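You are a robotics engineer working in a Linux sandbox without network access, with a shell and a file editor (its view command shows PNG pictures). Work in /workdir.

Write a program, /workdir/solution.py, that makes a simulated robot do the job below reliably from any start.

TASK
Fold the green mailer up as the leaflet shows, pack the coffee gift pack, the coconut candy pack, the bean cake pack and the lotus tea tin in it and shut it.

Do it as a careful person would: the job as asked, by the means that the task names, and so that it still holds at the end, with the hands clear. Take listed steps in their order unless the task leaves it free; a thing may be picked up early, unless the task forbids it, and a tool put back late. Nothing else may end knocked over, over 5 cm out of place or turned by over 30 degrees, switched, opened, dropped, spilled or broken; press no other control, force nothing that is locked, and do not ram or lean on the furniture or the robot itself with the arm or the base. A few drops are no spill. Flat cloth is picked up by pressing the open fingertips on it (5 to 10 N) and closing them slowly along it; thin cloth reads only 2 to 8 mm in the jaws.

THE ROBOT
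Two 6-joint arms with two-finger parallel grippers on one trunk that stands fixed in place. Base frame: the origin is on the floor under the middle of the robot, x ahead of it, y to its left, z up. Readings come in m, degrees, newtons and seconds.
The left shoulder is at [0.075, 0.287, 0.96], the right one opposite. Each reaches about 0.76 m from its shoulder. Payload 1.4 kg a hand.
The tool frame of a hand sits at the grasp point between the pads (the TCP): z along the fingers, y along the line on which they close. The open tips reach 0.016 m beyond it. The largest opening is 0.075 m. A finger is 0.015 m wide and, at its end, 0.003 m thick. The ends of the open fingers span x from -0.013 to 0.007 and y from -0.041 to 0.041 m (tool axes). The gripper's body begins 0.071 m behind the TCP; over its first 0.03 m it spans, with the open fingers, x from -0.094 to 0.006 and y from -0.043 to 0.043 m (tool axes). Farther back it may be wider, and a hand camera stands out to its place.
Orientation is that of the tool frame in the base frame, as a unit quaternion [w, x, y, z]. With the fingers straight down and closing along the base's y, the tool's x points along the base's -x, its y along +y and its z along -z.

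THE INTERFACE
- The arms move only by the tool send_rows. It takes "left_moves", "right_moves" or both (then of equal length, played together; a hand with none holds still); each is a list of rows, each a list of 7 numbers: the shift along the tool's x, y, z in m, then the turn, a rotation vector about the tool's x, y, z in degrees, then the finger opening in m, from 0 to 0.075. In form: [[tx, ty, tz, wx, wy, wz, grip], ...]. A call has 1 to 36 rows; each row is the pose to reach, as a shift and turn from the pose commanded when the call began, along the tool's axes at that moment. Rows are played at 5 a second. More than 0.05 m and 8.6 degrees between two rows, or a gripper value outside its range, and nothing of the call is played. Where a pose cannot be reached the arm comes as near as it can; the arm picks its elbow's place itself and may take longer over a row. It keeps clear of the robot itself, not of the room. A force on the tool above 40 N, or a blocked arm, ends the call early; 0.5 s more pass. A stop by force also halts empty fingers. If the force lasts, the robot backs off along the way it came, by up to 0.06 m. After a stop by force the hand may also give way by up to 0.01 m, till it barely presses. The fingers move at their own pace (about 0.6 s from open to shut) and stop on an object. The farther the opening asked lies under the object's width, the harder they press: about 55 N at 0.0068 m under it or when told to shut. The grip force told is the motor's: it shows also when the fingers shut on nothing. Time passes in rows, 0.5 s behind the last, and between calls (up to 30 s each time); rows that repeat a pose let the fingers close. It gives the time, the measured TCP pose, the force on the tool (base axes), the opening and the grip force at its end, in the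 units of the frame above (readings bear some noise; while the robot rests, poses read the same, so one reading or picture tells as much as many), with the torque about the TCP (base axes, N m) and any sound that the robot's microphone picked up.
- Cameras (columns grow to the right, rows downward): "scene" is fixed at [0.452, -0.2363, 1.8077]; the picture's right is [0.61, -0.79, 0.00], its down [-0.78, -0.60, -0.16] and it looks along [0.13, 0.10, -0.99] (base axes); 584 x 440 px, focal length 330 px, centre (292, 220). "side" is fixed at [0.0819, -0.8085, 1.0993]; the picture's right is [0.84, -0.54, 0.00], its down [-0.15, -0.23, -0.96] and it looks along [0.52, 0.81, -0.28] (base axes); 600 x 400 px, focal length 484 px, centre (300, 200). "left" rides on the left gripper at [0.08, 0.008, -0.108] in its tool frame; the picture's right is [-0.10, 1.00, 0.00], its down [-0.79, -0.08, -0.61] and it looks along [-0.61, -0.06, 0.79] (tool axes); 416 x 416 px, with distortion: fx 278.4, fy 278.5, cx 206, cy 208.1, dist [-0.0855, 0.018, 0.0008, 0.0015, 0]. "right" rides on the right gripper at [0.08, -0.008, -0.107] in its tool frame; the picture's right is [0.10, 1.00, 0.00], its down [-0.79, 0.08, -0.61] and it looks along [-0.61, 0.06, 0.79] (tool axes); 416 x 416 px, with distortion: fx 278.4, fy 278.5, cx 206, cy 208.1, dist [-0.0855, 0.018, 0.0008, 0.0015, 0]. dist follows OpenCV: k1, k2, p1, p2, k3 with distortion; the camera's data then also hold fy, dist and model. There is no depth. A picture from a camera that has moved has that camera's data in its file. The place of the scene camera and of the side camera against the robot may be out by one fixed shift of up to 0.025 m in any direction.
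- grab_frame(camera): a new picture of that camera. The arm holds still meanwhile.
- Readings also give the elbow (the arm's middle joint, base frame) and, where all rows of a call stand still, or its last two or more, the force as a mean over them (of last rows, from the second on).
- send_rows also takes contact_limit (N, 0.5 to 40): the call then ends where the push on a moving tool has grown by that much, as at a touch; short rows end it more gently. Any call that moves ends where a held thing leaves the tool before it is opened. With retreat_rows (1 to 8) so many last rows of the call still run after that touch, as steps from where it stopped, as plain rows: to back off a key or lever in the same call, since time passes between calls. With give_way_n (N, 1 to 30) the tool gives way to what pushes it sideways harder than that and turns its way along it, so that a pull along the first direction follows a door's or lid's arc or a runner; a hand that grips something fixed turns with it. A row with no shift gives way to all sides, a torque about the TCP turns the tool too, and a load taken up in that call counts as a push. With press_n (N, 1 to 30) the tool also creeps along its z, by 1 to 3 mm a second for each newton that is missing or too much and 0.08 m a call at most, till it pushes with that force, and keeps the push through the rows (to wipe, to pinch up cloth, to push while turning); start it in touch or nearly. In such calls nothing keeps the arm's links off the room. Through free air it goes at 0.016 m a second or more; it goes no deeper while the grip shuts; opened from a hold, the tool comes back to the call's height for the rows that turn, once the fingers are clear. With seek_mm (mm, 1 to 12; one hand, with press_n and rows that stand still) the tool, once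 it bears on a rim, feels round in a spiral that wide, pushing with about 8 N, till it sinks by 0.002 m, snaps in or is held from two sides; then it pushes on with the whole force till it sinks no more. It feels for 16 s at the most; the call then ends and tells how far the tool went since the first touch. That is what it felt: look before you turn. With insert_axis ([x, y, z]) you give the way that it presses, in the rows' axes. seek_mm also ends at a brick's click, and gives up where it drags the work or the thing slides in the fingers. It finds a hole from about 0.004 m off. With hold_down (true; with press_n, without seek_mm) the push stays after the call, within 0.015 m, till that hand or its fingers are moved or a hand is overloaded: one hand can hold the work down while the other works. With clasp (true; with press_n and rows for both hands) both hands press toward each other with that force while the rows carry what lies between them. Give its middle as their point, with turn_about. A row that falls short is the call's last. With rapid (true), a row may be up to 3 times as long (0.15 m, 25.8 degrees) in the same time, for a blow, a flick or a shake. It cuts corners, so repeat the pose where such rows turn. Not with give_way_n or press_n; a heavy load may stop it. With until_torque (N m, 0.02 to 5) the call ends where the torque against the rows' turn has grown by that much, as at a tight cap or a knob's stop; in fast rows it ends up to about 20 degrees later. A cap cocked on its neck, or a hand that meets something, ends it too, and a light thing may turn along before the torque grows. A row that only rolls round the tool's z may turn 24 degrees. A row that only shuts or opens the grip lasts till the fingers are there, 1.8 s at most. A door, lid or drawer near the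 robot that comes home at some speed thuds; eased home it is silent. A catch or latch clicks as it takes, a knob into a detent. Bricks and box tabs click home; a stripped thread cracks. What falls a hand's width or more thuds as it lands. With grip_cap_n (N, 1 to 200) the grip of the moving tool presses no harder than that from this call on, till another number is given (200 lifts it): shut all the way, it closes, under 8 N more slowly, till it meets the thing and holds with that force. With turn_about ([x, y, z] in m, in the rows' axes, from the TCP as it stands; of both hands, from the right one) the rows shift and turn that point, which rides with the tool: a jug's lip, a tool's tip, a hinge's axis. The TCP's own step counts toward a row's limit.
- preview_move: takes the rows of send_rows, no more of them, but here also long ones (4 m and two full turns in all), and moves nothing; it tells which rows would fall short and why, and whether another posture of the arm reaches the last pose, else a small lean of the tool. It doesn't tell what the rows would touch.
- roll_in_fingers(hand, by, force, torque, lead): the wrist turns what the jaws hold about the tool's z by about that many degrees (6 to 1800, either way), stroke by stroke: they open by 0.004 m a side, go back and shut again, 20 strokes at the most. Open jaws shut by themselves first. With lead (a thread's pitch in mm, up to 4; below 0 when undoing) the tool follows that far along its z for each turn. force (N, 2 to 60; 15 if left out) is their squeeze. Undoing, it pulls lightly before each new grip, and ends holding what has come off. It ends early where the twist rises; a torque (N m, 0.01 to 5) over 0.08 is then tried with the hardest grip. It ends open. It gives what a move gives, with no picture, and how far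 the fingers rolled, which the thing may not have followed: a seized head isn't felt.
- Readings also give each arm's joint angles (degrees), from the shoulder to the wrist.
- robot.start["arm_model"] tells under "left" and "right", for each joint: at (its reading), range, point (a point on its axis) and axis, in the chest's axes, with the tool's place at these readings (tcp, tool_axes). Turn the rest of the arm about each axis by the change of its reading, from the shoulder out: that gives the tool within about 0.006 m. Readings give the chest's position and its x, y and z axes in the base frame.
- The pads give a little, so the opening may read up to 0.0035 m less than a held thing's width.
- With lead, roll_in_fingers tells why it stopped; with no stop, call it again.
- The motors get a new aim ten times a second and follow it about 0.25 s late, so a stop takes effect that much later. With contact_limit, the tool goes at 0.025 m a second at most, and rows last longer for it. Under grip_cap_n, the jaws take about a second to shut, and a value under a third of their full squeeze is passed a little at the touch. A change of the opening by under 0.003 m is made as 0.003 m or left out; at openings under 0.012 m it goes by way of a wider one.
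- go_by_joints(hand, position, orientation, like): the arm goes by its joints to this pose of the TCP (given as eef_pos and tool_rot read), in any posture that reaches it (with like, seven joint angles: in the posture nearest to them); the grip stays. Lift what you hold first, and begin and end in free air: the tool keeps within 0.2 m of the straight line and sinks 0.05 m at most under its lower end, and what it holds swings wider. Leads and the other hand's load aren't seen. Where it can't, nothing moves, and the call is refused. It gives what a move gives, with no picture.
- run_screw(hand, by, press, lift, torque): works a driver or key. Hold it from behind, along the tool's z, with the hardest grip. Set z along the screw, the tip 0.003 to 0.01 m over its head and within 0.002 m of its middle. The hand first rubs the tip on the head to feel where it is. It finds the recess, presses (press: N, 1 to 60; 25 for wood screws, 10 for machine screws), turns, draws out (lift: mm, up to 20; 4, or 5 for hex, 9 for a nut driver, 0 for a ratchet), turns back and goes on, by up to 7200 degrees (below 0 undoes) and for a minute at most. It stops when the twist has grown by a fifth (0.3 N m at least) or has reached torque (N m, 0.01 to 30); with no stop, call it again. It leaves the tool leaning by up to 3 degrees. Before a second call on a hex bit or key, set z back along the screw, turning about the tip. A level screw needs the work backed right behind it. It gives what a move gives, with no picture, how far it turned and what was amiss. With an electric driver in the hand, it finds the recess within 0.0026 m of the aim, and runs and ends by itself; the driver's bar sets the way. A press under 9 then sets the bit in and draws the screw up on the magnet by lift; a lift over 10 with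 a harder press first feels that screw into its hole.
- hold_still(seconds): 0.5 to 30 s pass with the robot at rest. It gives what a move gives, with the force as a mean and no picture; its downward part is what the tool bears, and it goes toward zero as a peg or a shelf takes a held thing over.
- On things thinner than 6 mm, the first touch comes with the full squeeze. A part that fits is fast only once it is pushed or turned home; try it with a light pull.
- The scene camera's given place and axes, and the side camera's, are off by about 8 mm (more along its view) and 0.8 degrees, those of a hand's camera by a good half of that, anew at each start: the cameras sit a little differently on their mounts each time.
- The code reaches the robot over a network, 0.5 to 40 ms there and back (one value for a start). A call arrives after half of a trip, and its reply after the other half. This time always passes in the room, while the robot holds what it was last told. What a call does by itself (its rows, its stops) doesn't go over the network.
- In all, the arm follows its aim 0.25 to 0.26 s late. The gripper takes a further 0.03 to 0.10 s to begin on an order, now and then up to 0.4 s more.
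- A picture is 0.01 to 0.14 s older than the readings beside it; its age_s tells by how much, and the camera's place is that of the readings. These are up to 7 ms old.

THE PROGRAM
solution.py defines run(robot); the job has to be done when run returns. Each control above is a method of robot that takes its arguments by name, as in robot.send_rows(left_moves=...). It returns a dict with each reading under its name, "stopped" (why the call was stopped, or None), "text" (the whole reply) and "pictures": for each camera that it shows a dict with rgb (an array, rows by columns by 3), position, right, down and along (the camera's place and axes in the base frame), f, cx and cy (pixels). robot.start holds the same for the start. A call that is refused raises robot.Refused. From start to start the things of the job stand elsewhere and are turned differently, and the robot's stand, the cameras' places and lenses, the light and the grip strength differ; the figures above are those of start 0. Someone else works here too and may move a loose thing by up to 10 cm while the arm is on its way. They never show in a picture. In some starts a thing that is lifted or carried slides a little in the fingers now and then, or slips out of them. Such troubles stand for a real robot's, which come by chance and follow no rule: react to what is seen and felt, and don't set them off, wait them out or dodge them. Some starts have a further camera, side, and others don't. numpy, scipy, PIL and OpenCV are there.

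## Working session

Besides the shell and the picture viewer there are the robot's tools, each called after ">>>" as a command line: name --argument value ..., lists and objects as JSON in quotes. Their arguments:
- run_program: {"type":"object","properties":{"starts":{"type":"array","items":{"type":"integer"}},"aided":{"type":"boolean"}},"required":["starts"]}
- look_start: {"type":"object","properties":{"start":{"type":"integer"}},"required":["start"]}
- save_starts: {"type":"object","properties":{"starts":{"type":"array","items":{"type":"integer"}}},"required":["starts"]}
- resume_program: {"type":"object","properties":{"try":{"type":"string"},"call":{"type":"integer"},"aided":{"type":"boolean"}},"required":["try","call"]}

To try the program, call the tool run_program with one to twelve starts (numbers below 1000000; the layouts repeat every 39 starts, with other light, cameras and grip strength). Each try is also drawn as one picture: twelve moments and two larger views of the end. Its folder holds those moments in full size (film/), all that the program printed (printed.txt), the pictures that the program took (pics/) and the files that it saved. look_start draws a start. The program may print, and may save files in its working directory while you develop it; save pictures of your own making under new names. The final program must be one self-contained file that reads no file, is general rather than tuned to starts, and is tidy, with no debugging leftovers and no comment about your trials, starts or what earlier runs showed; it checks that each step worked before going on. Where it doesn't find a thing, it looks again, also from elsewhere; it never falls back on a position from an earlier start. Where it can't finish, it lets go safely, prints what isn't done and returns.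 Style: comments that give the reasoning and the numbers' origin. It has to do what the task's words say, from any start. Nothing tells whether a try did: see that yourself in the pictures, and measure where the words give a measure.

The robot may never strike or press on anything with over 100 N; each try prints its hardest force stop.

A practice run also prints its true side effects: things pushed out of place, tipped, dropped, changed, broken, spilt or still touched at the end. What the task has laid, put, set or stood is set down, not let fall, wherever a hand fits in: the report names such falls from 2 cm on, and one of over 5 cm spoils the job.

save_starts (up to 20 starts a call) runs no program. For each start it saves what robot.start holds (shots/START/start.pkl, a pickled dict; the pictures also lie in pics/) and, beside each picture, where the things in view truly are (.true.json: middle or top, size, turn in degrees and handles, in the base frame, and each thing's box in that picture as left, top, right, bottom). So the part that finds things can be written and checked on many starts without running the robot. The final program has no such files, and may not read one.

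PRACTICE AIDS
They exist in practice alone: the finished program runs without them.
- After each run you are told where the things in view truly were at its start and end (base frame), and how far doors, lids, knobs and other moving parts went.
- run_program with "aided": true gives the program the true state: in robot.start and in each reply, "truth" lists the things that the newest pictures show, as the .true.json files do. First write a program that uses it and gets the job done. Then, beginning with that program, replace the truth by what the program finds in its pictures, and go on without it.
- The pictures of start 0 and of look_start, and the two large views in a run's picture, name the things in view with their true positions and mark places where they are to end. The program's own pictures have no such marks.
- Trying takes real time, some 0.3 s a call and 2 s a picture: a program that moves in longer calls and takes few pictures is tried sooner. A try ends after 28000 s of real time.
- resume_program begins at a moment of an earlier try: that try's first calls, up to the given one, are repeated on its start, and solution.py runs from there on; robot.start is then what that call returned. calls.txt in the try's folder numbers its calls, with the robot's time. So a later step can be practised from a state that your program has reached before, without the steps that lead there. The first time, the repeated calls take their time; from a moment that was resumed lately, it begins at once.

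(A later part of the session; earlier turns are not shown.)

```bash
cd /workdir && cat dev/final.py && python3 dev/final.py && cat src/a_geo.py
```

```text
# builds the final solution.py: the sources without the dev calls
import glob,re,ast,subprocess
src=''.join(open(f).read() for f in sorted(glob.glob('/workdir/src/*.py')))
src=''.join(l for l in src.splitlines(True) if not re.match(r'\s*((log|check|keep)\(|picture\.score = )',l))
compile(src,'solution.py','exec');open('/workdir/solution.py','w').write(src)
print(len(src.splitlines()),'lines; longest',max(map(len,src.splitlines())))
2254 lines; longest 138
import contextlib
import itertools
import math
import re

import cv2
import numpy as np
from scipy.ndimage import map_coordinates
from scipy.optimize import least_squares

# Lengths are in mm and forces in N throughout; only the robot's calls use metres.
TABLE = 720.0
UP = np.array([0.0, 0.0, 1.0])


class Failed(Exception):
    """A step could not be done; the text says what is missing."""


# ---------------------------------------------------------------- geometry

def turn(vector):
    """Rotation matrix of a rotation vector in radians."""
    return cv2.Rodrigues(np.asarray(vector, float))[0]


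def turn_vector(R):
    angle = math.acos(min(1.0, max(-1.0, (np.trace(R) - 1) / 2)))
    if angle > 3.0:
        return cv2.Rodrigues(np.ascontiguousarray(R))[0].ravel()
    axis = np.array([R[2, 1] - R[1, 2], R[0, 2] - R[2, 0], R[1, 0] - R[0, 1]])
    return axis * (0.5 if angle < 1e-4 else angle / (2 * math.sin(angle)))


def sin(degrees):
    return math.sin(math.radians(degrees))


def cos(degrees):
    return math.cos(math.radians(degrees))


def rot_x(degrees):
    c, s = cos(degrees), sin(degrees)
    return np.array([[1, 0, 0], [0, c, -s], [0, s, c]])


def rot_y(degrees):
    c, s = cos(degrees), sin(degrees)
    return np.array([[c, 0, s], [0, 1, 0], [-s, 0, c]])


def rot_z(degrees):
    c, s = cos(degrees), sin(degrees)
    return np.array([[c, -s, 0], [s, c, 0], [0, 0, 1]])


def pose(p=(0, 0, 0), R=np.eye(3)):
    T = np.eye(4)
    T[:3, :3], T[:3, 3] = R, p
    return T


def nudge(six):
    """Pose of a small shift (first three) and turn (last three, radians)."""
    return pose(six[:3], turn(six[3:]))


def inverse(T):
    return pose(-T[:3, :3].T @ T[:3, 3], T[:3, :3].T)


def part_way(a, b, t):
    return pose(a[:3, 3] + t * (b - a)[:3, 3], a[:3, :3] @ turn(t * turn_vector(a[:3, :3].T @ b[:3, :3])))


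def apply(T, points):
    return np.asarray(points, float) @ T[:3, :3].T + T[:3, 3]


def on_table(x, y, yaw):
    return pose((x, y, TABLE), rot_z(yaw))


def yaw_of(T):
    return math.degrees(math.atan2(T[1, 0], T[0, 0]))


def unit(v):
    v = np.asarray(v, float)
    return v / (np.linalg.norm(v, axis=-1, keepdims=True) + 1e-12)


def from_quaternion(q):
    w, x, y, z = unit(q)
    return np.array([[1 - 2 * (y * y + z * z), 2 * (x * y - w * z), 2 * (x * z + w * y)],
                     [2 * (x * y + w * z), 1 - 2 * (x * x + z * z), 2 * (y * z - w * x)],
                     [2 * (x * z - w * y), 2 * (y * z + w * x), 1 - 2 * (x * x + y * y)]])


def to_quaternion(R):
    vector = turn_vector(R)
    half = np.linalg.norm(vector) / 2
    return [math.cos(half), *map(float, math.sin(half) * unit(vector))]


def lean(toward, tilt, yaw):
    """A hand's orientation: turned by yaw about the vertical (0: camera on the near side,
    jaws closing along y), then the fingertips swung by tilt toward the azimuth given."""
    return rot_z(toward) @ rot_y(-tilt) @ rot_z(yaw - toward) @ rot_y(180)


# ---------------------------------------------------------------- the arms
# Both arms are the same chain (figures from robot.start["arm_model"]): a vertical axis, three
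# parallel ones, a wrist that swings sideways, and a roll. Angles here are in radians and have
# the same sense for both arms.

SIGN = {'left': 1, 'right': -1}
SHOULDER_Z, SHOULDER_OUT, UPPER_ARM, FOREARM, WRIST = 960.0, 20.0, 264.0, 252.3, 74.0
ELBOW_BEND = math.radians(13.75)
WRIST_TO_TCP = np.array([44.0, 0.0, 166.0])
LIMITS = np.radians([[-145, 145], [-88, 118], [2, 175], [-88, 88], [-88, 88], [-118, 118]])


def chain(side, q):
    """The tool's pose, and each joint's axis and a point on it."""
    out = np.array([math.cos(q[0]), math.sin(q[0]), 0.0])
    across = np.array([-out[1], out[0], 0.0])
    points = [np.array([60.0, 300.0 * SIGN[side], SHOULDER_Z])]
    pitch = q[1] + q[2] + q[3]
    for length, slope in ((SHOULDER_OUT, math.pi / 2), (UPPER_ARM, q[1]),
                          (FOREARM, q[1] + q[2] - ELBOW_BEND), (WRIST, pitch)):
        points.append(points[-1] + length * (math.sin(slope) * out + math.cos(slope) * UP))
    wrist = rot_z(math.degrees(q[0])) @ rot_y(math.degrees(pitch))
    R = wrist @ rot_x(math.degrees(q[4])) @ rot_z(math.degrees(q[5]))
    axes = np.array([UP, across, across, across, wrist[:, 0], R[:, 2]])
    return pose(points[-1] + R @ WRIST_TO_TCP, R), axes, np.array(points + points[-1:])


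def forward(side, q):
    return chain(side, q)[0]


def solve(side, T):
    """Joint angles for a pose, and the room left to the nearest limit in degrees (< 0: none)."""
    R = T[:3, :3]
    x, y, z = T[:3, 3] - R @ WRIST_TO_TCP - (60.0, 300.0 * SIGN[side], SHOULDER_Z)
    azimuth = math.atan2(y, x)
    local = rot_z(-math.degrees(azimuth)) @ R
    pitch = math.atan2(local[0, 2], local[2, 2]) % (2 * math.pi)
    swing = -math.asin(min(1.0, max(-1.0, local[1, 2])))
    roll = math.atan2(local[1, 0], local[1, 1])
    out = math.hypot(x, y) - SHOULDER_OUT - WRIST * math.sin(pitch)
    high = z - WRIST * math.cos(pitch)
    c = (out * out + high * high - UPPER_ARM ** 2 - FOREARM ** 2) / (2 * UPPER_ARM * FOREARM)
    bend = math.acos(min(1.0, max(-1.0, c)))
    shoulder = math.atan2(out, high) - math.atan2(FOREARM * math.sin(bend),
                                                  UPPER_ARM + FOREARM * math.cos(bend))
    elbow = bend + ELBOW_BEND
    q = np.array([azimuth, shoulder, elbow, pitch - shoulder - elbow, swing, roll])
    room = min((q - LIMITS[:, 0]).min(), (LIMITS[:, 1] - q).min(), 2 * (0.96 - c))
    return q, math.degrees(room)


def torques(side, q, point, force):
    """The joints' torques in N m from the arm's weight, and those that push with this force."""
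    T, axes, joints = chain(side, q)
    weight = np.zeros(6)
    for mass, centre, carriers in ((1.2, (joints[1] + joints[2]) / 2, 2), (1.0, (joints[2] + joints[3]) / 2, 3),
                                   (0.45, joints[4], 4), (1.1, apply(T, (-41, 0, -111)), 5)):
        arms = centre - joints[:carriers]
        weight[:carriers] -= 9.81 * mass * (axes[:carriers, 0] * arms[:, 1] - axes[:carriers, 1] * arms[:, 0])
    return weight / 1000, (axes * np.cross(apply(T, point) - joints, force)).sum(1) / 1000
```

```bash
cd /workdir && cat src/d_see.py src/e_cal.py
```

```text
# ---------------------------------------------------------------- seeing the mailer

def given_camera(data):
    U, _, V = np.linalg.svd(np.column_stack([data['right'], data['down'], data['along']]))
    return pose(np.array(data['position']) * 1000, U @ V)


class Picture:
    def __init__(self, data, camera, cast=(0.0, 0.0, 0.0), slack=(0.0, 0.0)):
        self.camera, self.slack = camera, slack
        self.rgb = data['rgb']
        self.focal = np.array([data['f'], data.get('fy', data['f'])])
        self.centre = np.array([data['cx'], data['cy']])
        self.dist = np.array(data.get('dist', np.zeros(5)), float)
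        # Ratios of colours do not change in shadow, and a colour cast only shifts their logarithms.
        # Measured log(G/R): card 0.41, table -0.22; log(G/B): 0.28 for both; the grey arms have 0.
        self.logs = np.log(cv2.GaussianBlur(self.rgb.astype(np.float32), (0, 0), 0.6) + 8) - np.float32(cast)
        self.green = self.logs[..., 1] - self.logs[..., 0]
        self.yellow = self.logs[..., 1] - self.logs[..., 2]
        card = (self.green > 0.22) & (self.yellow > 0.08) & (self.logs[..., 1] > 3.5)
        table = (self.green < -0.06) & (self.yellow > 0.12) & (self.logs[..., 1] > 3.7)
        self.evidence = card.astype(np.float32) - table

    def colour_cast(self):
        """What this camera adds to the logarithms of R, G and B, judged by the card's colour."""
        inside = cv2.erode((self.evidence > 0).astype(np.uint8), np.ones((15, 15))) > 0
        return np.array([0.41 - np.median(self.green[inside]), 0.0, 0.28 - np.median(self.yellow[inside])])

    def project(self, points, camera=None):
        local = apply(inverse(self.camera if camera is None else camera), points)
        x, y = (local[..., i] / np.maximum(local[..., 2], 5.0) for i in (0, 1))
        k1, k2, p1, p2, k3 = self.dist
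        r = np.minimum(x * x + y * y, 2.0)
        gain = 1 + r * (k1 + r * (k2 + r * k3))
        x, y = np.clip(x, -9, 9), np.clip(y, -9, 9)
        bent = np.stack([x * gain + 2 * p1 * x * y + p2 * (r + 2 * x * x),
                         y * gain + p1 * (r + 2 * y * y) + 2 * p2 * x * y], -1)
        return self.centre + self.focal * bent

    def silhouette(self, mailer, camera=None, without=None):
        mask = np.zeros(self.green.shape, np.uint8)
        for name, frame in mailer.frames().items():
            if name != without:
                outline = self.project(apply(frame, OUTLINES[name]), camera)
                cv2.fillPoly(mask, [np.round(outline * 8).astype(np.int32)], 1, shift=3)
        return mask


def outline_points(corners, spacing):
    """Points along a closed outline, and the direction of the outline at each."""
    points, ways = [], []
    for a, b in zip(corners, corners[1:] + corners[:1]):
        a, b = np.array([*a, 0.0]), np.array([*b, 0.0])
        count = max(1, round(np.linalg.norm(b - a) / spacing))
        points += [a + (b - a) * i / count for i in range(count)]
        ways += [(b - a) / count] * count
    return np.array(points), np.array(ways)


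OUTLINES = {name: outline_points(panel[3], 15)[0] + (0, 0, CARD / 2) for name, panel in PANELS.items()}
EDGES = {name: outline_points(panel[3], 4) for name, panel in PANELS.items()}


def search(picture, mailer, reach, turns):
    """The place within `reach` and among these turns where the mailer's shape covers most card
    and least table. Picture and shape are both laid flat on the table, 3 mm a cell."""
    cell, margin = 3.0, round(reach / 3.0)
    steps = cell * np.arange(-105 - margin, 106 + margin)
    grid = np.stack([*np.meshgrid(steps, steps, indexing='ij'), np.zeros((len(steps),) * 2)], -1)
    grid += mailer.place[:3, 3]
    pixels = picture.project(grid).astype(np.float32)
    pixels[apply(inverse(picture.camera), grid)[..., 2] < 20] = -9
    seen = cv2.remap(picture.evidence, pixels[..., 0], pixels[..., 1], cv2.INTER_LINEAR)
    flat = max(map(abs, mailer.folds.values())) < 10
    inner = np.ascontiguousarray(pixels[margin:-margin, margin:-margin])
    best = (-np.inf, None)
    for angle in turns:
        turned = Mailer(mailer.place @ pose(R=rot_z(angle)), mailer.folds)
        if flat:    # drawn from above, so that parts outside the picture are there too
            shape = np.zeros(inner.shape[:2], np.float32)
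            for name, frame in turned.frames().items():
                corners = (apply(frame, OUTLINES[name]) - mailer.place[:3, 3])[:, 1::-1] / cell + 105
                cv2.fillPoly(shape, [np.round(corners * 8).astype(np.int32)], 1.0, shift=3)
        else:
            shape = cv2.remap(picture.silhouette(turned).astype(np.float32), inner[..., 0], inner[..., 1],
                              cv2.INTER_LINEAR)
        scores = cv2.matchTemplate(seen, shape, cv2.TM_CCORR)
        at = np.array(np.unravel_index(scores.argmax(), scores.shape))
        if scores.max() > best[0]:
            best = (scores.max(), pose([*(cell * (at - margin)), 0]) @ turned.place)
    return Mailer(best[1], mailer.folds)


class Fit:
    """Fits the mailer's outline to the borders between card and table in some pictures.

    The spreads say what may change and by about how much: the mailer's place (mm, degrees), creases
    by name (degrees), and each picture's camera (its `slack`). `pixels`: how far off it may start."""

    def __init__(self, pictures, mailer, place=(0, 0), folds=None, pixels=8):
        self.pictures, self.start, self.names = pictures, mailer, list(folds or {})
        self.spread = np.array([place[0], place[0], place[1]] + [folds[name] for name in self.names]
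                               + [v for p in pictures for v in [p.slack[0]] * 3 + [math.radians(p.slack[1])] * 3], float)
        x = np.zeros(len(self.spread))      # in units of the spreads
        for reach in (pixels, pixels, 0.6 * pixels + 1, 0.3 * pixels + 2, 3, 3):
            cameras, mailer = self.state(x)
            samples, normals, misses, denied = zip(*[borders(p, c, mailer, reach) for p, c in zip(pictures, cameras)])
            normals, misses, at = np.vstack(normals), np.concatenate(misses), self.locate(x, samples)
            slopes = np.column_stack([((self.locate(x + 1e-3 * e, samples) - at) * normals).sum(1) / 1e-3
                                      for e in np.eye(len(x))])
            step = np.zeros(len(x))
            for _ in range(8):
                # Neighbouring samples share their errors, so each counts as if 1.5 pixels uncertain.
                weights = 1 / (1 + ((misses - slopes @ step) / max(0.6, reach / 4)) ** 2) / 1.5 ** 2
                known = slopes.T @ (slopes * weights[:, None]) + np.eye(len(x))
                step = np.linalg.solve(known, slopes.T @ (weights * misses) - x)
            x += step
        self.cameras, self.mailer = self.state(x)
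        self.covariance = np.linalg.inv(known) * np.outer(self.spread, self.spread)
        self.doubt = dict(zip(['x', 'y', 'yaw'] + self.names, np.sqrt(np.diag(self.covariance))))
        self.matched, self.denied = int((np.abs(misses - slopes @ step) < 1.2).sum()), sum(denied)

    def state(self, x):
        x, folds = x * self.spread, dict(self.start.folds)
        for name, change in zip(self.names, x[3:]):
            folds[name] += change
        cameras = [p.camera @ nudge(v) for p, v in zip(self.pictures, x[3 + len(self.names):].reshape(-1, 6))]
        return cameras, Mailer(self.start.place @ pose((x[0], x[1], 0), rot_z(x[2])), folds)

    def locate(self, x, samples):
        cameras, mailer = self.state(x)
        frames = np.array(list(mailer.frames().values()))
        return np.vstack([p.project(on_panels(frames, *s), c) for p, c, s in zip(self.pictures, cameras, samples)])


def on_panels(frames, panels, points):
    return np.einsum('nij,nj->ni', frames[panels, :3, :3], points) + frames[panels, :3, 3]


def borders(picture, camera, mailer, reach):
    """Outline points that stand against the table, their outward normals in the picture, and
    how many pixels farther out the card really ends."""
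    frames, panels, points, ways = np.array(list(mailer.frames().values())), [], [], []
    unsure = np.zeros(picture.green.shape, np.uint8)
    for index, (name, frame) in enumerate(zip(PANELS, frames)):
        # The cut edges are brown: the green ends where the face turned to the camera does.
        height = CARD * (apply(inverse(frame), camera[:3, 3])[2] > CARD / 2)
        edge = EDGES[name][0] + EDGES[name][1] / 2 + (0, 0, height)
        before = apply(inverse(camera) @ frame, edge)[:, 2] > 30
        panels += [index] * before.sum()
        points.append(edge[before])
        ways.append(EDGES[name][1][before])
        # A wall seen from outside as a mere sliver is lost beside its cut edge, which is as brown as the table.
        corners = np.float32(picture.project(apply(frame, OUTLINES[name]), camera))
        if name in ('front', 'back', 'lid', 'tuck') and not height and min(cv2.minAreaRect(corners)[1]) < 4.5:
            cv2.polylines(unsure, [np.int32(corners)], True, 1, 5)
    panels, points = np.array(panels, int), np.vstack(points)
    at = picture.project(on_panels(frames, panels, points), camera)
    along = unit(picture.project(on_panels(frames, panels, points + np.vstack(ways) / 10), camera) - at)
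    normals = np.column_stack([along[:, 1], -along[:, 0]])

    def read(image, offsets, order):
        spots = at[:, None] + np.asarray(offsets, float)[None, :, None] * normals[:, None]
        return map_coordinates(image, [spots[..., 1], spots[..., 0]], order=order, output=float)

    covered = read(picture.silhouette(mailer, camera), (-4, -2.2, 2.2, 4), 0)
    outward = covered[:, 1] - covered[:, 2]
    normals *= outward[:, None]
    free = np.where(outward > 0, covered[:, 3], covered[:, 0]) == 0
    free &= read(unsure, (0,), 0)[:, 0] == 0
    keep = (outward != 0) & free & ((at > 3) & (at < np.array(picture.green.shape[::-1]) - 4)).all(1)
    panels, points, at, normals = panels[keep], points[keep], at[keep], normals[keep]

    offsets = np.arange(-round(reach) - 3.5, round(reach) + 3.6, 0.5)
    green, kind = read(picture.green, offsets, 1), read(picture.evidence, offsets, 1)
    drop = green[:, 5:-9] - green[:, 9:-5]
    drop *= (np.maximum(kind[:, 1:-13], kind[:, 3:-11]) > 0.5) & (np.minimum(kind[:, 11:-3], kind[:, 14:]) < -0.5)
    rows = np.arange(len(at))
    best = np.clip((drop * (1 - 0.3 * np.abs(offsets[7:-7]) / reach)).argmax(1), 1, drop.shape[1] - 2)
    a, b, c = (drop[rows, best + i] for i in (-1, 0, 1))
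    misses = offsets[best + 7] + 0.5 * np.clip(0.5 * (a - c) / np.minimum(a - 2 * b + c, -1e-6), -1, 1)
    found = b > 0.15
    # Where the same colour lies on both sides, the picture denies that an edge is here.
    middle = len(offsets) // 2
    denied = int((~found & (kind[:, middle - 5] * kind[:, middle + 5] > 0.5)).sum())
    return (panels[found], points[found]), normals[found], misses[found], denied



def flap_angle(fit, name):
    """The fold of an ear or a wing: the angle at which its rim lies on most edges in the
    pictures. Its brown cut edge shows against card too. Also how clear that is (0.35 a picture at best)."""
    _, crease, axis, _ = PANELS[name]
    rim = EDGES[name][0] + (0, 0, CARD / 2)
    rim = rim[np.abs((rim[:, :2] - crease) @ axis[::-1]) > 15]
    angles = range(-21, 151, 3)
    places = [apply(fit.mailer.but({name: angle}).frames()[name], rim) for angle in angles]
    scores = np.zeros(len(angles))
    for picture, camera in zip(fit.pictures, fit.cameras):
        cardish = np.clip(picture.green, -0.2, 0.4)
        edges = np.minimum(cv2.dilate(cardish, np.ones((5, 5))) - cv2.erode(cardish, np.ones((3, 3))), 0.35)
        edges *= cv2.dilate(np.float32(picture.evidence > 0), np.ones((5, 5)))
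        # The outline of the other panels says nothing about this one.
        edges *= 1 - cv2.morphologyEx(picture.silhouette(fit.mailer, camera, name), cv2.MORPH_GRADIENT, np.ones((7, 7)))
        spots = picture.project(np.array(places), camera)
        scores += map_coordinates(edges, [spots[..., 1], spots[..., 0]], order=1).mean(1)
    return angles[np.convolve(scores, (1, 2, 1), 'same').argmax()], scores.max()

# ---------------------------------------------------------------- calibration on the flat blank

def parking(side):
    """Out of the scene camera's way, and still over the work table."""
    s = SIGN[side]
    return Aim((250, s * 470, 950), lean(s * 45, 10, s * 35), OPEN)


def park(body, *sides):
    for _ in range(3):
        if body.travel(**{side: parking(side) for side in sides or SIGN}):
            return
    raise Failed('the hands cannot get clear of the work')


def agrees(fit, least):
    return fit.matched >= least and fit.denied <= 0.15 * fit.matched


def merit(fit):
    return fit.matched - 4 * fit.denied


def apart(a, b):
    """How far the blank's ends are from each other in two places."""
    ends = [(250, 0, 0), (0, 220, 0), (0, -220, 0)]
    return np.linalg.norm(apply(a, ends) - apply(b, ends), axis=1).max()


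def find_blank(body):
    """The flat blank as the scene camera shows it, searched for over the whole work area."""
    for _ in range(3):
        picture = body.look('scene')
        guess = search(picture, Mailer(on_table(380, -40, 0)), 240, range(-88, 89, 4))
        picture.slack = (12, 0.8)
        fit = Fit([picture], guess, place=(30, 6))
        if agrees(fit, 150):
            return picture, fit
    raise Failed('the flat mailer is not to be seen')


# Views for the left hand (mirrored for the right): lean toward, tilt, yaw, the fingertips' height,
# and the spot on the blank to look at. They turn every joint both ways.
VIEWS = [(-30, 15, -30, 190, 40, 20), (-40, 45, -40, 120, 80, 0), (-100, 45, -100, 110, 20, -30),
         (-110, 35, -10, 90, 0, -40), (-30, 15, 60, 100, 20, 20), (30, 35, 50, 110, 60, 60),
         (10, 45, -20, 80, 90, 30), (20, 25, -90, 100, 30, 0), (-60, 15, -130, 100, 0, 0),
         (-70, 10, -50, 70, -20, 50), (-60, 50, 20, 110, 60, -20), (0, 20, 0, 130, -20, 0)]


def sight_blank(body, side):
    """Pictures of the blank from many postures; for each, where the camera truly was."""
    s, arm, blank, sightings = SIGN[side], body.arms[side], body.mailer, []
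    for toward, tilt, yaw, height, x, y in VIEWS:
        R = lean(s * toward, tilt, s * yaw)
        # The upper half of the picture is free of the fingers; this is the ray through its middle.
        eye, ray = R @ (80, 0, -124), R @ (-0.33, 0, 1.0)
        for nearer in (0, 40, 80, 120, -40):
            spot = apply(blank.place, (x, s * y, 0)) + nearer * np.array([-0.6, 0.8 * s, 0])
            aim = Aim(spot + ray * (height + eye[2]) / ray[2] - eye, R, 0)
            q, _, room = arm.solve(aim)
            if room > 3 and body.clearance(side, q, 0, None, body.other(side).balls()) > 35:
                break
        else:
            continue
        if len(sightings) == 9 or not body.travel(rest=1, **{side: aim}):
            continue
        picture = body.look(side)
        if not sightings and (picture.evidence > 0).mean() > 0.1:
            body.casts[side] = body.casts[side] + picture.colour_cast()
        given = inverse(arm.tool()) @ picture.camera @ inverse(arm.mount)
        picture.camera = blank.place @ inverse(search(picture, blank, 70, range(-10, 11, 2)).place) @ picture.camera
        picture.slack = (30, 6)
        for pixels in (14, 5):
            fit = Fit([picture], blank, pixels=pixels)
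            picture.camera = fit.cameras[0]
        if agrees(fit, 70):
            sightings.append((arm.loaded_joints(), given, inverse(blank.place) @ picture.camera, fit.covariance[3:, 3:]))
    return sightings


def fit_arms(place, sightings):
    """Each arm's joint offsets, camera mount and seat, and the blank's place, that explain the
    sightings. The spreads are those met in practice."""
    spread = np.concatenate([np.radians([1.2, 0.6, 0.7, 2.5, 1, 2.5]), [3, 3, 5], np.radians([0.35] * 3),
                             [4, 2.5, 1.5], np.radians([0.2, 0.3, 0.05])])
    spread = np.concatenate([spread, spread, [40, 40, 3]])
    scatter = np.diag([0.5] * 3 + [0.002] * 3) ** 2
    weights = {side: [np.linalg.inv(np.linalg.cholesky(one[3] + scatter)) for one in sightings[side]] for side in SIGN}

    def unpack(x):
        x = x * spread
        arms = {side: (v[:6], nudge(v[6:12]), seat_pose(USUAL_SEAT + v[12:])) for side, v in zip(SIGN, (x[:18], x[18:36]))}
        return arms, place @ pose((x[36], x[37], 0), rot_z(x[38]))

    def misfits(x):
        arms, blank = unpack(x)
        out = []
        for side, (offsets, mount, seat) in arms.items():
            for (q, given, seen, _), weight in zip(sightings[side], weights[side]):
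                error = inverse(blank @ seen) @ seat @ forward(side, q + offsets) @ given @ mount
                error = weight @ np.concatenate([error[:3, 3], turn_vector(error[:3, :3])])
                out.append(error / (1 + error @ error / 25) ** 0.25)
        return np.concatenate(out + [x])

    result = least_squares(misfits, np.zeros(39), method='lm', xtol=1e-4, ftol=1e-4)
    return (*unpack(result.x), 2 * result.cost / sum(map(len, sightings.values())))


def calibrate(body):
    """The readings are some degrees off. The blank's outline is known, so pictures of it tell
    where the hands truly are; the scene camera is then fitted to the same blank."""
    park(body)
    picture, before = find_blank(body)
    body.casts['scene'] = picture.colour_cast()
    for _ in range(3):
        body.mailer = Mailer(before.mailer.place)
        sightings = {}
        for side in SIGN:
            sightings[side] = sight_blank(body, side)
            park(body, side)
        picture, after = find_blank(body)
        # It is no yardstick if someone moved it meanwhile.
        still = apart(after.mailer.place, before.mailer.place) < 4
        before = after
        if still and min(map(len, sightings.values())) >= 5:
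            break
    else:
        raise Failed('the hand cameras get no good view of the mailer')
    arms, place, misfit = fit_arms(body.mailer.place, sightings)
    log('calibrated', {k: len(v) for k, v in sightings.items()}, round(misfit, 1))
    for side, arm in body.arms.items():
        arm.offsets, arm.mount, arm.seat = arms[side]
        arm.aim = arm.here()
    body.mailer = Mailer(place)
    given = picture.camera
    picture.camera = place @ inverse(after.mailer.place) @ after.cameras[0]
    body.scene_mount = inverse(given) @ Fit([picture], body.mailer, pixels=4).cameras[0]
```

```bash
cd /workdir && cat src/g_goods.py
```

```text
# ---------------------------------------------------------------- seeing the goods

COFFEE, CANDY, CAKE, TIN = 'coffee gift pack', 'coconut candy pack', 'bean cake pack', 'lotus tea tin'
# Length, width and height as they lie.
SIZES = {COFFEE: (80, 42, 22), CANDY: (66, 38, 18), CAKE: (56, 36, 18), TIN: (42, 42, 21)}
CELL = 2.0
# The middle of the table top that the arms can work on, and its half extents.
WORK_AREA = (430, -30), (250, 560)


def ramp(values, none, full):
    return np.clip((values - none) / (full - none), 0, 1)


def disc(size):
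    return cv2.getStructuringElement(cv2.MORPH_ELLIPSE, (size, size))


def likeness(name, light, green, yellow):
    """How much each spot has this thing's colours, from the logarithms of its brightness and colour
    ratios against the table's. Measured: coffee -0.6, -0.05, 0; cake -0.3, -0.5, -0.1; candy
    0.65, 0.24, -0.2; the tin's rim 0.1, -0.1, -0.3. Sheen takes them all toward white."""
    if name == COFFEE:
        return ramp(np.abs(cv2.blur(green, (5, 5))), 0.2, 0.12) * ramp(cv2.blur(light, (5, 5)), 0.35, 0.15)
    if name == CAKE:
        return ramp(green, -0.06, -0.18) * ramp(yellow - green / 2, -0.16, -0.04)
    if name == CANDY:
        return ramp(light, -0.3, 0.1) * ramp(green, 0.05, 0.15) * ramp(yellow, -0.03, -0.1) * ramp(yellow, -0.45, -0.35)
    return ramp(yellow - green / 2, -0.1, -0.2) * ramp(green, 0.16, 0.06) * ramp(yellow, -0.12, -0.22)


def outline(name, angle, slant=(0, 0)):
    """A thing's shape on a grid of cells, and a ring round it. Seen at a slant, its top and
    its foot lie that far from its middle."""
    length, width, _ = SIZES[name]
    rim = ([(cos(a) * width / 2, sin(a) * width / 2) for a in range(0, 360, 15)] if name == TIN else
           [(x * length / 2, y * width / 2) for x in (-1, 1) for y in (-1, 1)])
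    rim = np.array(rim) @ rot_z(angle)[:2, :2].T
    corners = cv2.convexHull(np.int32((np.vstack([rim + slant, rim - slant])[:, ::-1] / CELL + 40) * 4 + 2))
    shape = cv2.resize(cv2.fillPoly(np.zeros((324, 324), np.float32), [corners], 1.0), (81, 81), interpolation=cv2.INTER_AREA)
    return shape, cv2.dilate(shape, disc(13)) - cv2.dilate(shape, disc(5))


def coffee_print(angle):
    """The frame and the letters on the coffee pack as measured on pictures, drawn 4 dots to the mm."""
    ink = cv2.rectangle(np.zeros((648, 648), np.uint8), (176, 251), (472, 397), 255, 5)
    for text, at, size, stroke in (('CA', (196, 326), 2.25, 11), ('PHE', (311, 326), 2.25, 11), ('40g', (290, 366), 1.15, 5)):
        cv2.putText(ink, text, at, cv2.FONT_HERSHEY_SIMPLEX, size, 255, stroke)
    ink = cv2.warpAffine(ink, cv2.getRotationMatrix2D((323.5, 323.5), angle - 90, 1), ink.shape)
    return cv2.GaussianBlur(cv2.resize(np.float32(ink), (81, 81), interpolation=cv2.INTER_AREA), (0, 0), 1.0)


def mean_under(image, mask):
    return cv2.matchTemplate(image, mask / mask.sum(), cv2.TM_CCORR)


def correlation(image, pattern, mask):
    pattern = mask * (pattern - (mask * pattern).sum() / mask.sum())
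    spread = np.maximum(mean_under(image * image, mask) - mean_under(image, mask) ** 2, 0.06 ** 2)   # more than the grain's
    return cv2.matchTemplate(image, pattern, cv2.TM_CCORR) / np.sqrt(spread * mask.sum() * (pattern ** 2).sum())


def spot(picture, name, near, reach, hidden=None, packed=None):
    """The pose of a thing's foot within `reach` (along x, y) of a point, or None. It has to fill its
    shape with its own colours or with glare, and to have table or card round it. The coffee pack is
    as brown as the table, so it is known by its print. What the mailer `hidden` covers is left out.
    For a look into the box, `packed` has the poses of the other things there; their sides lie in shade."""
    height = SIZES[name][2] * (1 if name == COFFEE else 0.5 if packed is None else 0.7)
    x, y = (centre + CELL * np.arange(-round(r / CELL) - 40, round(r / CELL) + 41) for centre, r in zip(near, reach))
    grid = np.stack([*np.meshgrid(x, y, indexing='ij'), np.full((len(x), len(y)), TABLE + 1 + height)], -1)
    pixels = picture.project(grid).astype(np.float32)
    pixels[apply(inverse(picture.camera), grid)[..., 2] < 20] = -9
    light, green, yellow, kind = (cv2.remap(image, pixels[..., 0], pixels[..., 1], cv2.INTER_LINEAR)
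                                  for image in (picture.logs[..., 1], picture.green, picture.yellow, picture.evidence))
    table, shown = kind < -0.5, light > 1
    if hidden:
        shown &= cv2.remap(picture.silhouette(hidden), pixels[..., 0], pixels[..., 1], cv2.INTER_NEAREST) == 0
    if table.sum() < 300:
        return None
    shade = np.where(table, light, np.median(light[table]))
    light = light - cv2.medianBlur(np.uint8(np.clip(shade * 40, 0, 255)), 61) / np.float32(40)
    green, yellow = green - np.median(green[table]), yellow - np.median(yellow[table])
    own = likeness(name, light, green, yellow) * shown
    foreign = np.zeros_like(own)
    if name == COFFEE:      # the cake pack has a like print, and the card's cut edge looks like a frame
        foreign = ramp(green, -0.15, -0.3) * ramp(light, -0.9, -0.5) + np.float32(2 * ((kind > 0.5) | ~shown))
    if name == CANDY:       # the tin's label is as white as this pack
        foreign = likeness(TIN, light, green, yellow)
    glare = ramp(yellow, -0.12, -0.2) * ramp(light, -0.7, -0.4) * (kind < 0.5) * shown
    filled = cv2.morphologyEx(np.maximum(own, glare), cv2.MORPH_CLOSE, disc(5))
    if name == TIN and packed is not None:      # its label, inside the rim, is as green as the card
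        filled = np.maximum(filled, cv2.morphologyEx(own, cv2.MORPH_CLOSE, disc(17)))
    ground = np.abs(kind) * (1 if name == COFFEE else 1 - filled)
    for other, place in (packed or {}).items():
        taken = (np.abs(apply(inverse(place), grid)[..., :2]) < np.divide(SIZES[other][:2], 2) + 3).all(axis=-1)
        ground[taken], filled[taken] = 1, 0.6 * filled[taken]
    brighter, yellower = (cv2.morphologyEx(image, cv2.MORPH_TOPHAT, disc(9)) for image in (light, yellow))
    marks = ramp(brighter, 0, 1.4) * (1 - likeness(CANDY, light, green, yellow)) + ramp(yellower, 0, 0.5)
    marks = cv2.GaussianBlur(np.minimum(marks, 0.8), (0, 0), 0.8)

    def score(angle, slant, window):
        shape, ring = outline(name, angle, slant)
        true, free = mean_under(own[window], shape), mean_under(ground[window], ring)
        pure = 1 - ramp(mean_under(foreign[window], shape), 0.12, 0.45)
        if name == COFFEE:
            free = ramp(free, 0.45, 0.8) if packed is None else 1
            return correlation(marks[window], coffee_print(angle), shape) * free * ramp(true, 0.12, 0.35) * pure
        return mean_under(filled[window], shape) * np.sqrt(np.abs(free) * (0.4 + 0.6 * free)) * ramp(true, 0.03, 0.2) * pure

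    def best_match(angles, slant, window):
        scores = {angle: score(angle, slant, window) for angle in ((0,) if name == TIN else angles)}
        angle = max(scores, key=lambda a: scores[a].max())
        at = np.unravel_index(scores[angle].argmax(), scores[angle].shape)
        return scores[angle].max(), angle, np.add(at, [w.start for w in window])

    angles = range(0, 360, 8) if name == COFFEE else range(-90, 90, 15)
    at = best_match(angles, (0, 0), (slice(0, None),) * 2)[2]
    ray = grid[at[0] + 40, at[1] + 40] - picture.camera[:3, 3]
    slant, window = ray[:2] / ray[2] * (SIZES[name][2] - height), tuple(slice(max(0, i - 12), i + 93) for i in at)
    angle = best_match(angles, slant, window)[1]
    best, angle, at = best_match(range(angle - 14, angle + 15, 2), slant, window)
    picture.score = best
    return on_table(x[at[0] + 40], y[at[1] + 40], angle) if best > (0.52 if name == COFFEE else 0.55 if packed else 0.62) else None


def tin_pose(pictures, near):
    """The pose of the tin's middle, z toward its label, in which its shape covers most of its pink."""
    ring = np.array([(cos(a), sin(a), 0) for a in range(0, 360, 20)])
    radius, half = np.divide(SIZES[TIN][1:], 2)
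    rims, label = np.vstack([radius * ring - half * UP, radius * ring + half * UP]), 16 * ring + half * UP
    pinks = [likeness(TIN, None, *(image - np.median(image[picture.evidence < 0]) for image in (picture.green, picture.yellow)))
             for picture in pictures]

    def match(place):
        total = 0
        for picture, pink in zip(pictures, pinks):
            drawn = np.zeros(pink.shape, np.uint8)
            cv2.fillConvexPoly(drawn, cv2.convexHull(np.int32(picture.project(apply(place, rims)))), 1)
            if apply(inverse(place), picture.camera[:3, 3])[2] > half:
                cv2.fillConvexPoly(drawn, np.int32(picture.project(apply(place, label))), 0)
            total += (cv2.mean(pink, drawn)[0] - 0.4) * cv2.countNonZero(drawn)
        return total

    rests = [(half, np.eye(3)), (half, rot_x(180))] + [(radius, rot_z(a) @ rot_y(90)) for a in range(0, 360, 10)]
    shifts = list(itertools.product(range(-35, 36, 5), repeat=2))
    return max((pose((*(near + shift), TABLE + z), R) for z, R in rests for shift in shifts), key=match)


# ---------------------------------------------------------------- packing

# Everything goes in side by side on the floor, held by jaws that close along the box. For each
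# thing: where it is let go (x, y), the y it is then pushed to, the side that the jaws span, and
# their squeeze. The fingers are too thick to set a thing down near a side wall; hence the push.
# Wings and tuck leave x from -50 and y within 90 free. The cake would keep a dent from 7 N on.
SLOTS = {COFFEE: (5, 42, 61, 42, 14), CANDY: (6, -44, -63, 38, 14), CAKE: (-18, -2, -2, 56, 4), TIN: (30, -2, -2, 42, 14)}


def reaching(x):
    """The hand leans back so far that its body clears the upright lid with the fingertips at x."""
    return lean(0, 31 + 0.42 * x, 0)


def grasp(name, place, gap):
    """The hand on a thing that stands at `place`; the aim's point is the middle of its foot."""
    R = reaching(SLOTS[name][0])
    return Aim(place[:3, 3], place[:3, :3] @ R, gap, tip=TIP - R.T @ (2, 0, 7.5))


def hover(aim):
    return aim.but(45 * UP - 25 * aim.R[:, 2])


def choose_grasp(body, side, name, place, gap=OPEN):
    """Of the turns that give the same grip, the one with most room for the arm. If need be the
    hand comes askew: the closing jaws then set the thing straight."""
    arm, others = body.arms[side], body.other(side).balls()
    frames = np.array(list(body.mailer.frames().values()))

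    def room(choice):
        aim = grasp(name, choice[0], gap)
        (q, _, low), (above, _, high) = arm.solve(aim.but(12 * UP)), arm.solve(hover(aim))
        return (min(low, high, 20, *(body.clearance(side, one, gap, frames, others) + 12 for one in (q, above)))
                - abs(yaw_of(choice[0])) / 60 - abs(choice[1]) / 2)

    turns = range(-90, 91, 15) if name == TIN else (-90, 90) if name == CAKE else (0, 180)
    skews = (0, -10, 10, -20, 20) if name in (COFFEE, CANDY) else (0,)
    return max(((place @ pose(R=rot_z(angle + skew)), skew) for angle in turns for skew in skews), key=room)[0]


def follow_box(body):
    """Goes by the scene camera alone only if the box has clearly been moved. False if it is not seen."""
    known = body.mailer
    seen = observe(body)
    if apart(body.mailer.place, known.place) < 12:
        body.mailer = known
    return seen


def find(body, name, closely):
    """Looks for a thing outside the box with the scene camera, and failing that with the hand cameras.
    The scene camera looks again each time, since a parked arm may have hidden the thing."""
    def from_above():
        return None if closely else spot(body.look('scene'), name, *WORK_AREA, body.mailer)

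    place = from_above()
    for (x, y), (side, s) in itertools.product(((250, 350), (360, 200), (360, 460)), SIGN.items()):
        if place is None and body.travel(rest=1, **{side: Aim((x, s * y, 960), lean(0, 8, 0), OPEN)}):
            place = spot(body.look(side), name, (x + 100, s * y), (220, 200), body.mailer)
            if place is None:
                place = from_above()
            park(body, side)
    if place is None:
        raise Failed(f'the {name} is not to be seen')
    log('found', name, place[:2, 3], yaw_of(place))
    return place


def approach(body, side, name, place):
    """Brings the hand over a thing and looks, till it is where the hand expects it. Returns the pose to grasp."""
    for _ in range(5):
        grip = choose_grasp(body, side, name, place)
        above, seen = hover(grasp(name, grip, OPEN)), None
        # Glare can blot out a pack's print; from higher up and more upright it lies elsewhere.
        for rise, upright in ((0, 0), (60, 20), (110, 38)):
            view = above.but(rise * UP, R=above.R @ rot_y(upright))
            if seen is None and body.arms[side].solve(view)[2] > 0 and body.travel(rest=1, **{side: view}):
                seen = spot(body.look(side), name, place[:2, 3], (130, 130), body.mailer)
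        if seen is None:
            break
        turned = (yaw_of(seen) - yaw_of(place) + 90) % 180 - 90
        log('seen', name, seen[:2, 3], '%.0f' % yaw_of(seen), (seen - place)[:2, 3], '%.0f' % turned)
        if np.linalg.norm((seen - place)[:2, 3]) < 15 and abs(turned) < 20:
            return pose(seen[:3, 3], rot_z(turned) @ grip[:3, :3])
        place = seen
    raise Failed(f'the {name} is not where it was seen')


def shove(body, side, name, place):
    """Pushes a thing farther onto the table that lies too near the robot for the hand to take it."""
    length, width, height = SIZES[name]
    depth = width / 2 if name == TIN else min(length / 2 / (abs(place[0, 0]) + 1e-6), width / 2 / (abs(place[0, 1]) + 1e-6))
    spot_behind = place[:3, 3] + (-depth - 20, 0, height - 9)
    behind = body.arms[side].easiest([Aim(spot_behind, lean(180, 32, yaw), 0) for yaw in (-90, 90)])
    body.travel(**{side: behind.but((15, 0, 50))})
    body.move(step=7, **{side: [behind.but(20 * UP), behind, behind.but((65, 0, 0))]})
    check('shoved')
    body.move(**{side: [behind.but((55, 0, 10)), behind.but((60, 0, 70))]})


def lay_flat(body, side, near):
    """A tin that has slipped out may stand on its rim. It is then taken by its faces, leant over
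    beside the box with its label up, and let go. False if it lies flat already."""
    arm, s, pictures = body.arms[side], SIGN[side], []
    for toward in (0, -90 * s):
        body.travel(rest=1, **{side: arm.easiest([viewing(near, lean(toward, tilt, toward), 280) for tilt in (5, -10, 20)])})
        pictures.append(body.look(side))
    tin = tin_pose(pictures, near[:2])
    keep(body, pictures)
    log('tin', tin[:3, 3], tin[:3, 2])
    if abs(tin[2, 2]) > 0.5:
        return False
    # The label will be on the finger that lies toward `finger` times the tool's y.
    heading, tip = math.degrees(math.atan2(tin[1, 2], tin[0, 2])), (0, 0, 12)
    frames, others = np.array(list(body.mailer.frames().values())), body.other(side).balls()

    def room(aim):
        q, _, reach = arm.solve(aim.but(12 * UP))
        return min(reach, body.clearance(side, q, aim.gap, frames, others) + 12)

    grip, finger = max(((Aim(tin[:3, 3], lean(heading - 90 * finger, tilt, heading - 90 * finger), 55, tip=tip), finger)
                        for finger in (1, -1) for tilt in (10, -15, 30)), key=lambda choice: room(choice[0]))
    body.travel(**{side: grip.but(70 * UP)})
    body.move(step=10, rest=1, **{side: [grip]})
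    body.move(rest=4, options={'grip_cap_n': 14}, **{side: [grip.but(gap=0)]})
    check('faces %.1f' % arm.gap)
    if abs(arm.gap - SIZES[TIN][2]) > 4:
        raise Failed(f'the jaws missed the {TIN}')
    # Past 27 degrees it tips over; at 50 its middle is as high as when it stands.
    lifted, lane = grip.but(18 * UP, gap=0), body.mailer.place[1, 3] + s * 240
    leant = grip.but(p=(400, lane, TABLE + 22), R=lean(0, 50, -90 * finger))
    body.move(**{side: [lifted, lifted.but((0, lane - lifted.p[1], 0)), lifted.but(p=leant.p + 18 * UP, R=lean(0, 20, 0)),
                        leant.but(18 * UP, gap=0)]})
    body.move(step=5, rest=1, **{side: [leant.but(gap=0)]})
    body.move(rest=2, options={'grip_cap_n': 200}, **{side: [leant.but(gap=31)]})
    body.move(step=6, **{side: [leant.but(-40 * leant.R[:, 2], gap=31)]})
    check('toppled')
    return True


def pick(body, side, name, aim):
    width, squeeze = SLOTS[name][3:]
    body.move(**{side: [aim.but(gap=width + 12)]})
    body.move(rest=4, options={'grip_cap_n': squeeze}, **{side: [aim.but(gap=0)]})
    check('grip %.1f' % body.arms[side].gap)
    if abs(body.arms[side].gap - width + 1) > 3.5:
        raise Failed(f'the jaws missed the {name}')
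    body.picked.add(name)
    body.stowed.pop(name, None)
    body.trail = [aim.but(gap=0)]


def carry(body, side, name, aims, **how):
    """Moves a held thing. If it meets something, it is taken back the way it came."""
    arm, body.carrying = body.arms[side], True
    try:
        moved = body.move(**{side: aims}, **how)
    finally:
        body.carrying = False
    if 'left the tool' in (body.reply['stopped'] or '') or arm.gap < SLOTS[name][3] - 7:
        raise Failed(f'the {name} slipped out of the fingers')
    body.trail += aims[:-1]
    if not moved or np.linalg.norm(arm.here(aims[-1].tip).p - aims[-1].p) > 14:
        body.move(step=14, **{side: body.trail[::-1]})
        raise Failed(f'the {name} met something on its way')
    body.trail.append(aims[-1])


def in_box(body, name, x, y, z, gap=0):
    return grasp(name, body.mailer.place @ pose((x, y, z)), gap)


def fetch(body, side, name, place):
    """Carries a thing low over the table, so that it has not far to fall, and then over the side wall."""
    x, s = SLOTS[name][0] - 20, SIGN[side]
    # The lid's flat wings stand out to y = 140, and the hand is 43 wide either way.
    start = apply(inverse(body.mailer.place), place[:3, 3])
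    lane = s * max(s * start[1], 215)
    lifted = grasp(name, place, 0).but(32 * UP)
    way = [in_box(body, name, *p) for p in ((start[0], lane, 32), (x, lane, 32), (x, s * 180, 36), (x, s * 160, 78))]
    carry(body, side, name, [lifted, lifted.but(p=way[0].p)] + way[1:])
    follow_box(body)
    carry(body, side, name, [in_box(body, name, x + 8, SLOTS[name][1], 78)], step=14)


def stow(body, side, name):
    """Sets a thing down in the box and pushes it to its place."""
    (x, y, end, width, _), arm = SLOTS[name], body.arms[side]

    def finger(y, z):
        """It leans, and so bears on the thing some 4 mm nearer than its tip is."""
        return Aim(apply(body.mailer.place, (x + 4, y, z)), body.mailer.place[:3, :3] @ reaching(x + 4), 0)

    carry(body, side, name, [in_box(body, name, x - 3, y, 68), in_box(body, name, x, y, 35)], step=14)
    carry(body, side, name, [in_box(body, name, x, y, z) for z in (10, CARD - 0.5)], step=6, rest=1)
    check('set down')
    body.move(rest=2, options={'grip_cap_n': 200}, **{side: [in_box(body, name, x, y, CARD, width + 7)]})
    body.move(step=10, **{side: [in_box(body, name, x - 2, y, 34, width + 7)]})
    if end != y:
        way = np.sign(end)
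        behind, last = y - way * (width / 2 + 13), end - way * (width / 2 + 3)
        body.move(**{side: [finger(behind, 42)]}, rest=2)
        body.move(step=7, rest=1, **{side: [finger(behind, 11), finger(last, 11)]})
        check('pushed')
        body.move(step=12, **{side: [finger(last - way * 8, 13), finger(last - way * 8, 40)]})
    body.move(**{side: [arm.aim.but((-20, 0, 70))]})
    body.stowed[name] = pose((x, end, 0), rot_z(90 * (name == CAKE)))


def in_order(body, name):
    """A thing has to lie in its slot while others are still to come. With all of them in, it is
    enough that it leaves room for the wings and the tuck."""
    if name not in body.stowed:
        return False
    place, (x, _, y, _, _), (length, width, _) = body.stowed[name], SLOTS[name], SIZES[name]
    if body.redone.count(name) >= 3:    # more handling would hardly better it
        return True
    askew = 0 if name == TIN else abs(sin(yaw_of(place) - 90 * (name == CAKE)))
    in_slot = abs(place[0, 3] - x) < 14 and abs(place[1, 3] - y) < 13 and askew < sin(20)
    front, side = np.abs(place[:2, :2] if name != TIN else np.eye(2)) @ (length / 2, width / 2)
    return in_slot or len(body.stowed) == len(SLOTS) and place[0, 3] - front > -51 and abs(place[1, 3]) + side < 93


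def hook_inward(body, name, across):
    """Shut fingers slide down beside a side wall and push a thing toward the middle, while the other
    hand holds the box. `across` is half the thing's span along the box."""
    x, y = body.stowed[name][:2, 3]
    half = Half(body, 'left' if y > 0 else 'right')
    on_top = any(abs(y - place[1, 3]) < 35 for other, place in body.stowed.items() if other != name and other in (COFFEE, CANDY))
    x, z, outside = np.clip(x + 4, -20, 35), 30 if on_top else 11, min(abs(y) + across + 10, 90)

    def finger(y, z, outward=0):
        return half.aim((x, y, z), rot_x(np.interp(y, (65, 85), (0, 20))) @ reaching(x), 0, (0, outward, 0))

    last = across + min(30, abs(SLOTS[name][1]) + 10)
    hold_wall(half)
    half.travel(finger(outside - 10, 95))
    half.move([finger(outside - 6, 50), finger(outside, 36)], step=10)
    half.move([finger(outside, z)], step=3, rest=1)
    check('hook')
    half.move([finger(last, z)], step=4, rest=1)
    check('slid')
    half.move([finger(last + 5, z + 5), finger(last, 95)])
    release_wall(half)


def repack(body, name):
    """Sets a thing down anew that lies badly in the box. The jaws fit round it only away from the side walls."""
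    place, (length, width, _), gap = body.stowed[name], SIZES[name], SLOTS[name][3] + 14
    body.redone.append(name)
    if abs(place[1, 3]) > min(abs(SLOTS[name][1]) + 22, 74 - gap / 2):
        hook_inward(body, name, width / 2 if name == TIN else np.abs(place[1, :2]) @ (length / 2, width / 2))
        return
    side = 'left' if body.mailer.place[1, 3] > 0 else 'right'
    grip = choose_grasp(body, side, name, body.mailer.place @ place @ pose(CARD * UP), gap)
    aim = grasp(name, grip, gap)
    body.travel(**{side: hover(aim).but(30 * UP)})
    body.move(rest=1, **{side: [aim.but(40 * UP)]})
    if not body.move(step=5, options={'contact_limit': 6}, **{side: [aim.but(4 * UP)]}):
        raise Failed(f'the jaws do not get round the {name}')
    pick(body, side, name, aim)
    carry(body, side, name, [aim.but((-3, 0, 45), gap=0)], step=12)
    stow(body, side, name)


def pack(body):
    """Packs the next thing, or sees to one that lies badly in the box."""
    name = next(name for name in SLOTS if not in_order(body, name))
    slide_box(body, body.station, 30)
    for side in SIGN:
        if body.mailer.folds[side + ' wing'] > 22:
            hold_wall(Half(body, side))
            flatten_wing(Half(body, side))
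            release_wall(Half(body, side))
    park(body)
    if name in body.stowed:
        repack(body, name)
        return
    place = find(body, name, body.setbacks % 3 == 2)
    side = 'left' if place[1, 3] > body.mailer.place[1, 3] else 'right'
    if name == TIN and name in body.picked and lay_flat(body, side, place[:3, 3]):
        return
    place = approach(body, side, name, place)
    aim, arm = grasp(name, place, OPEN), body.arms[side]
    if min(deck_gap(arm.balls(arm.solve(one)[0], OPEN)) for one in (aim, hover(aim))) < 0:
        shove(body, side, name, place)
        return
    body.move(step=12, rest=1, **{side: [hover(aim).but(-20 * UP), aim.but(6 * UP), aim]})
    pick(body, side, name, aim)
    fetch(body, side, name, place)
    stow(body, side, name)


def all_packed(body):
    """Looks straight down into the box with a hand's camera and notes where the things lie in it."""
    park(body)
    if not follow_box(body):
        recognise(body, lid=4)
    views = [(side, viewing(apply(body.mailer.place, (-5, 0, 20)), Half(body, side).aim(UP, facing(5, tilt)).R, 330))
             for side, tilt in itertools.product(SIGN, (-5, 5, 15))]
    side, view = max(views, key=lambda view: min(10, body.arms[view[0]].solve(view[1])[2]))
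    body.travel(rest=1, **{side: view})
    picture = body.look(side)
    fit = Fit([picture], body.mailer, place=(6, 2))
    log('inside fit', fit.matched, fit.denied, (inverse(body.mailer.place) @ fit.mailer.place)[:2, 3])
    keep(body, [picture])
    if agrees(fit, 100):
        body.mailer = fit.mailer
    for name in filter(body.picked.__contains__, SLOTS):
        others = {other: body.mailer.place @ place for other, place in body.stowed.items() if other != name}
        place = spot(picture, name, body.mailer.place[:2, 3], (45, 85), packed=others)
        log('  inside', name, '%.2f' % picture.score, None if place is None else ((inverse(body.mailer.place) @ place)[:2, 3], yaw_of(place)))
        if place is not None:
            body.stowed[name] = inverse(body.mailer.place) @ place
        elif name in body.stowed:
            # Shade or glare may keep a thing from being known; it still hides the card where it was put.
            top = [(x, y, 22) for x in range(-14, 15, 4) for y in range(-14, 15, 4)]
            columns, rows = picture.project(apply(body.mailer.place @ body.stowed[name], top)).T
            if map_coordinates(picture.green, [rows, columns], order=1).mean() > 0.25:
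                del body.stowed[name]
    check('packed')
    return all(in_order(body, name) for name in SLOTS)
```

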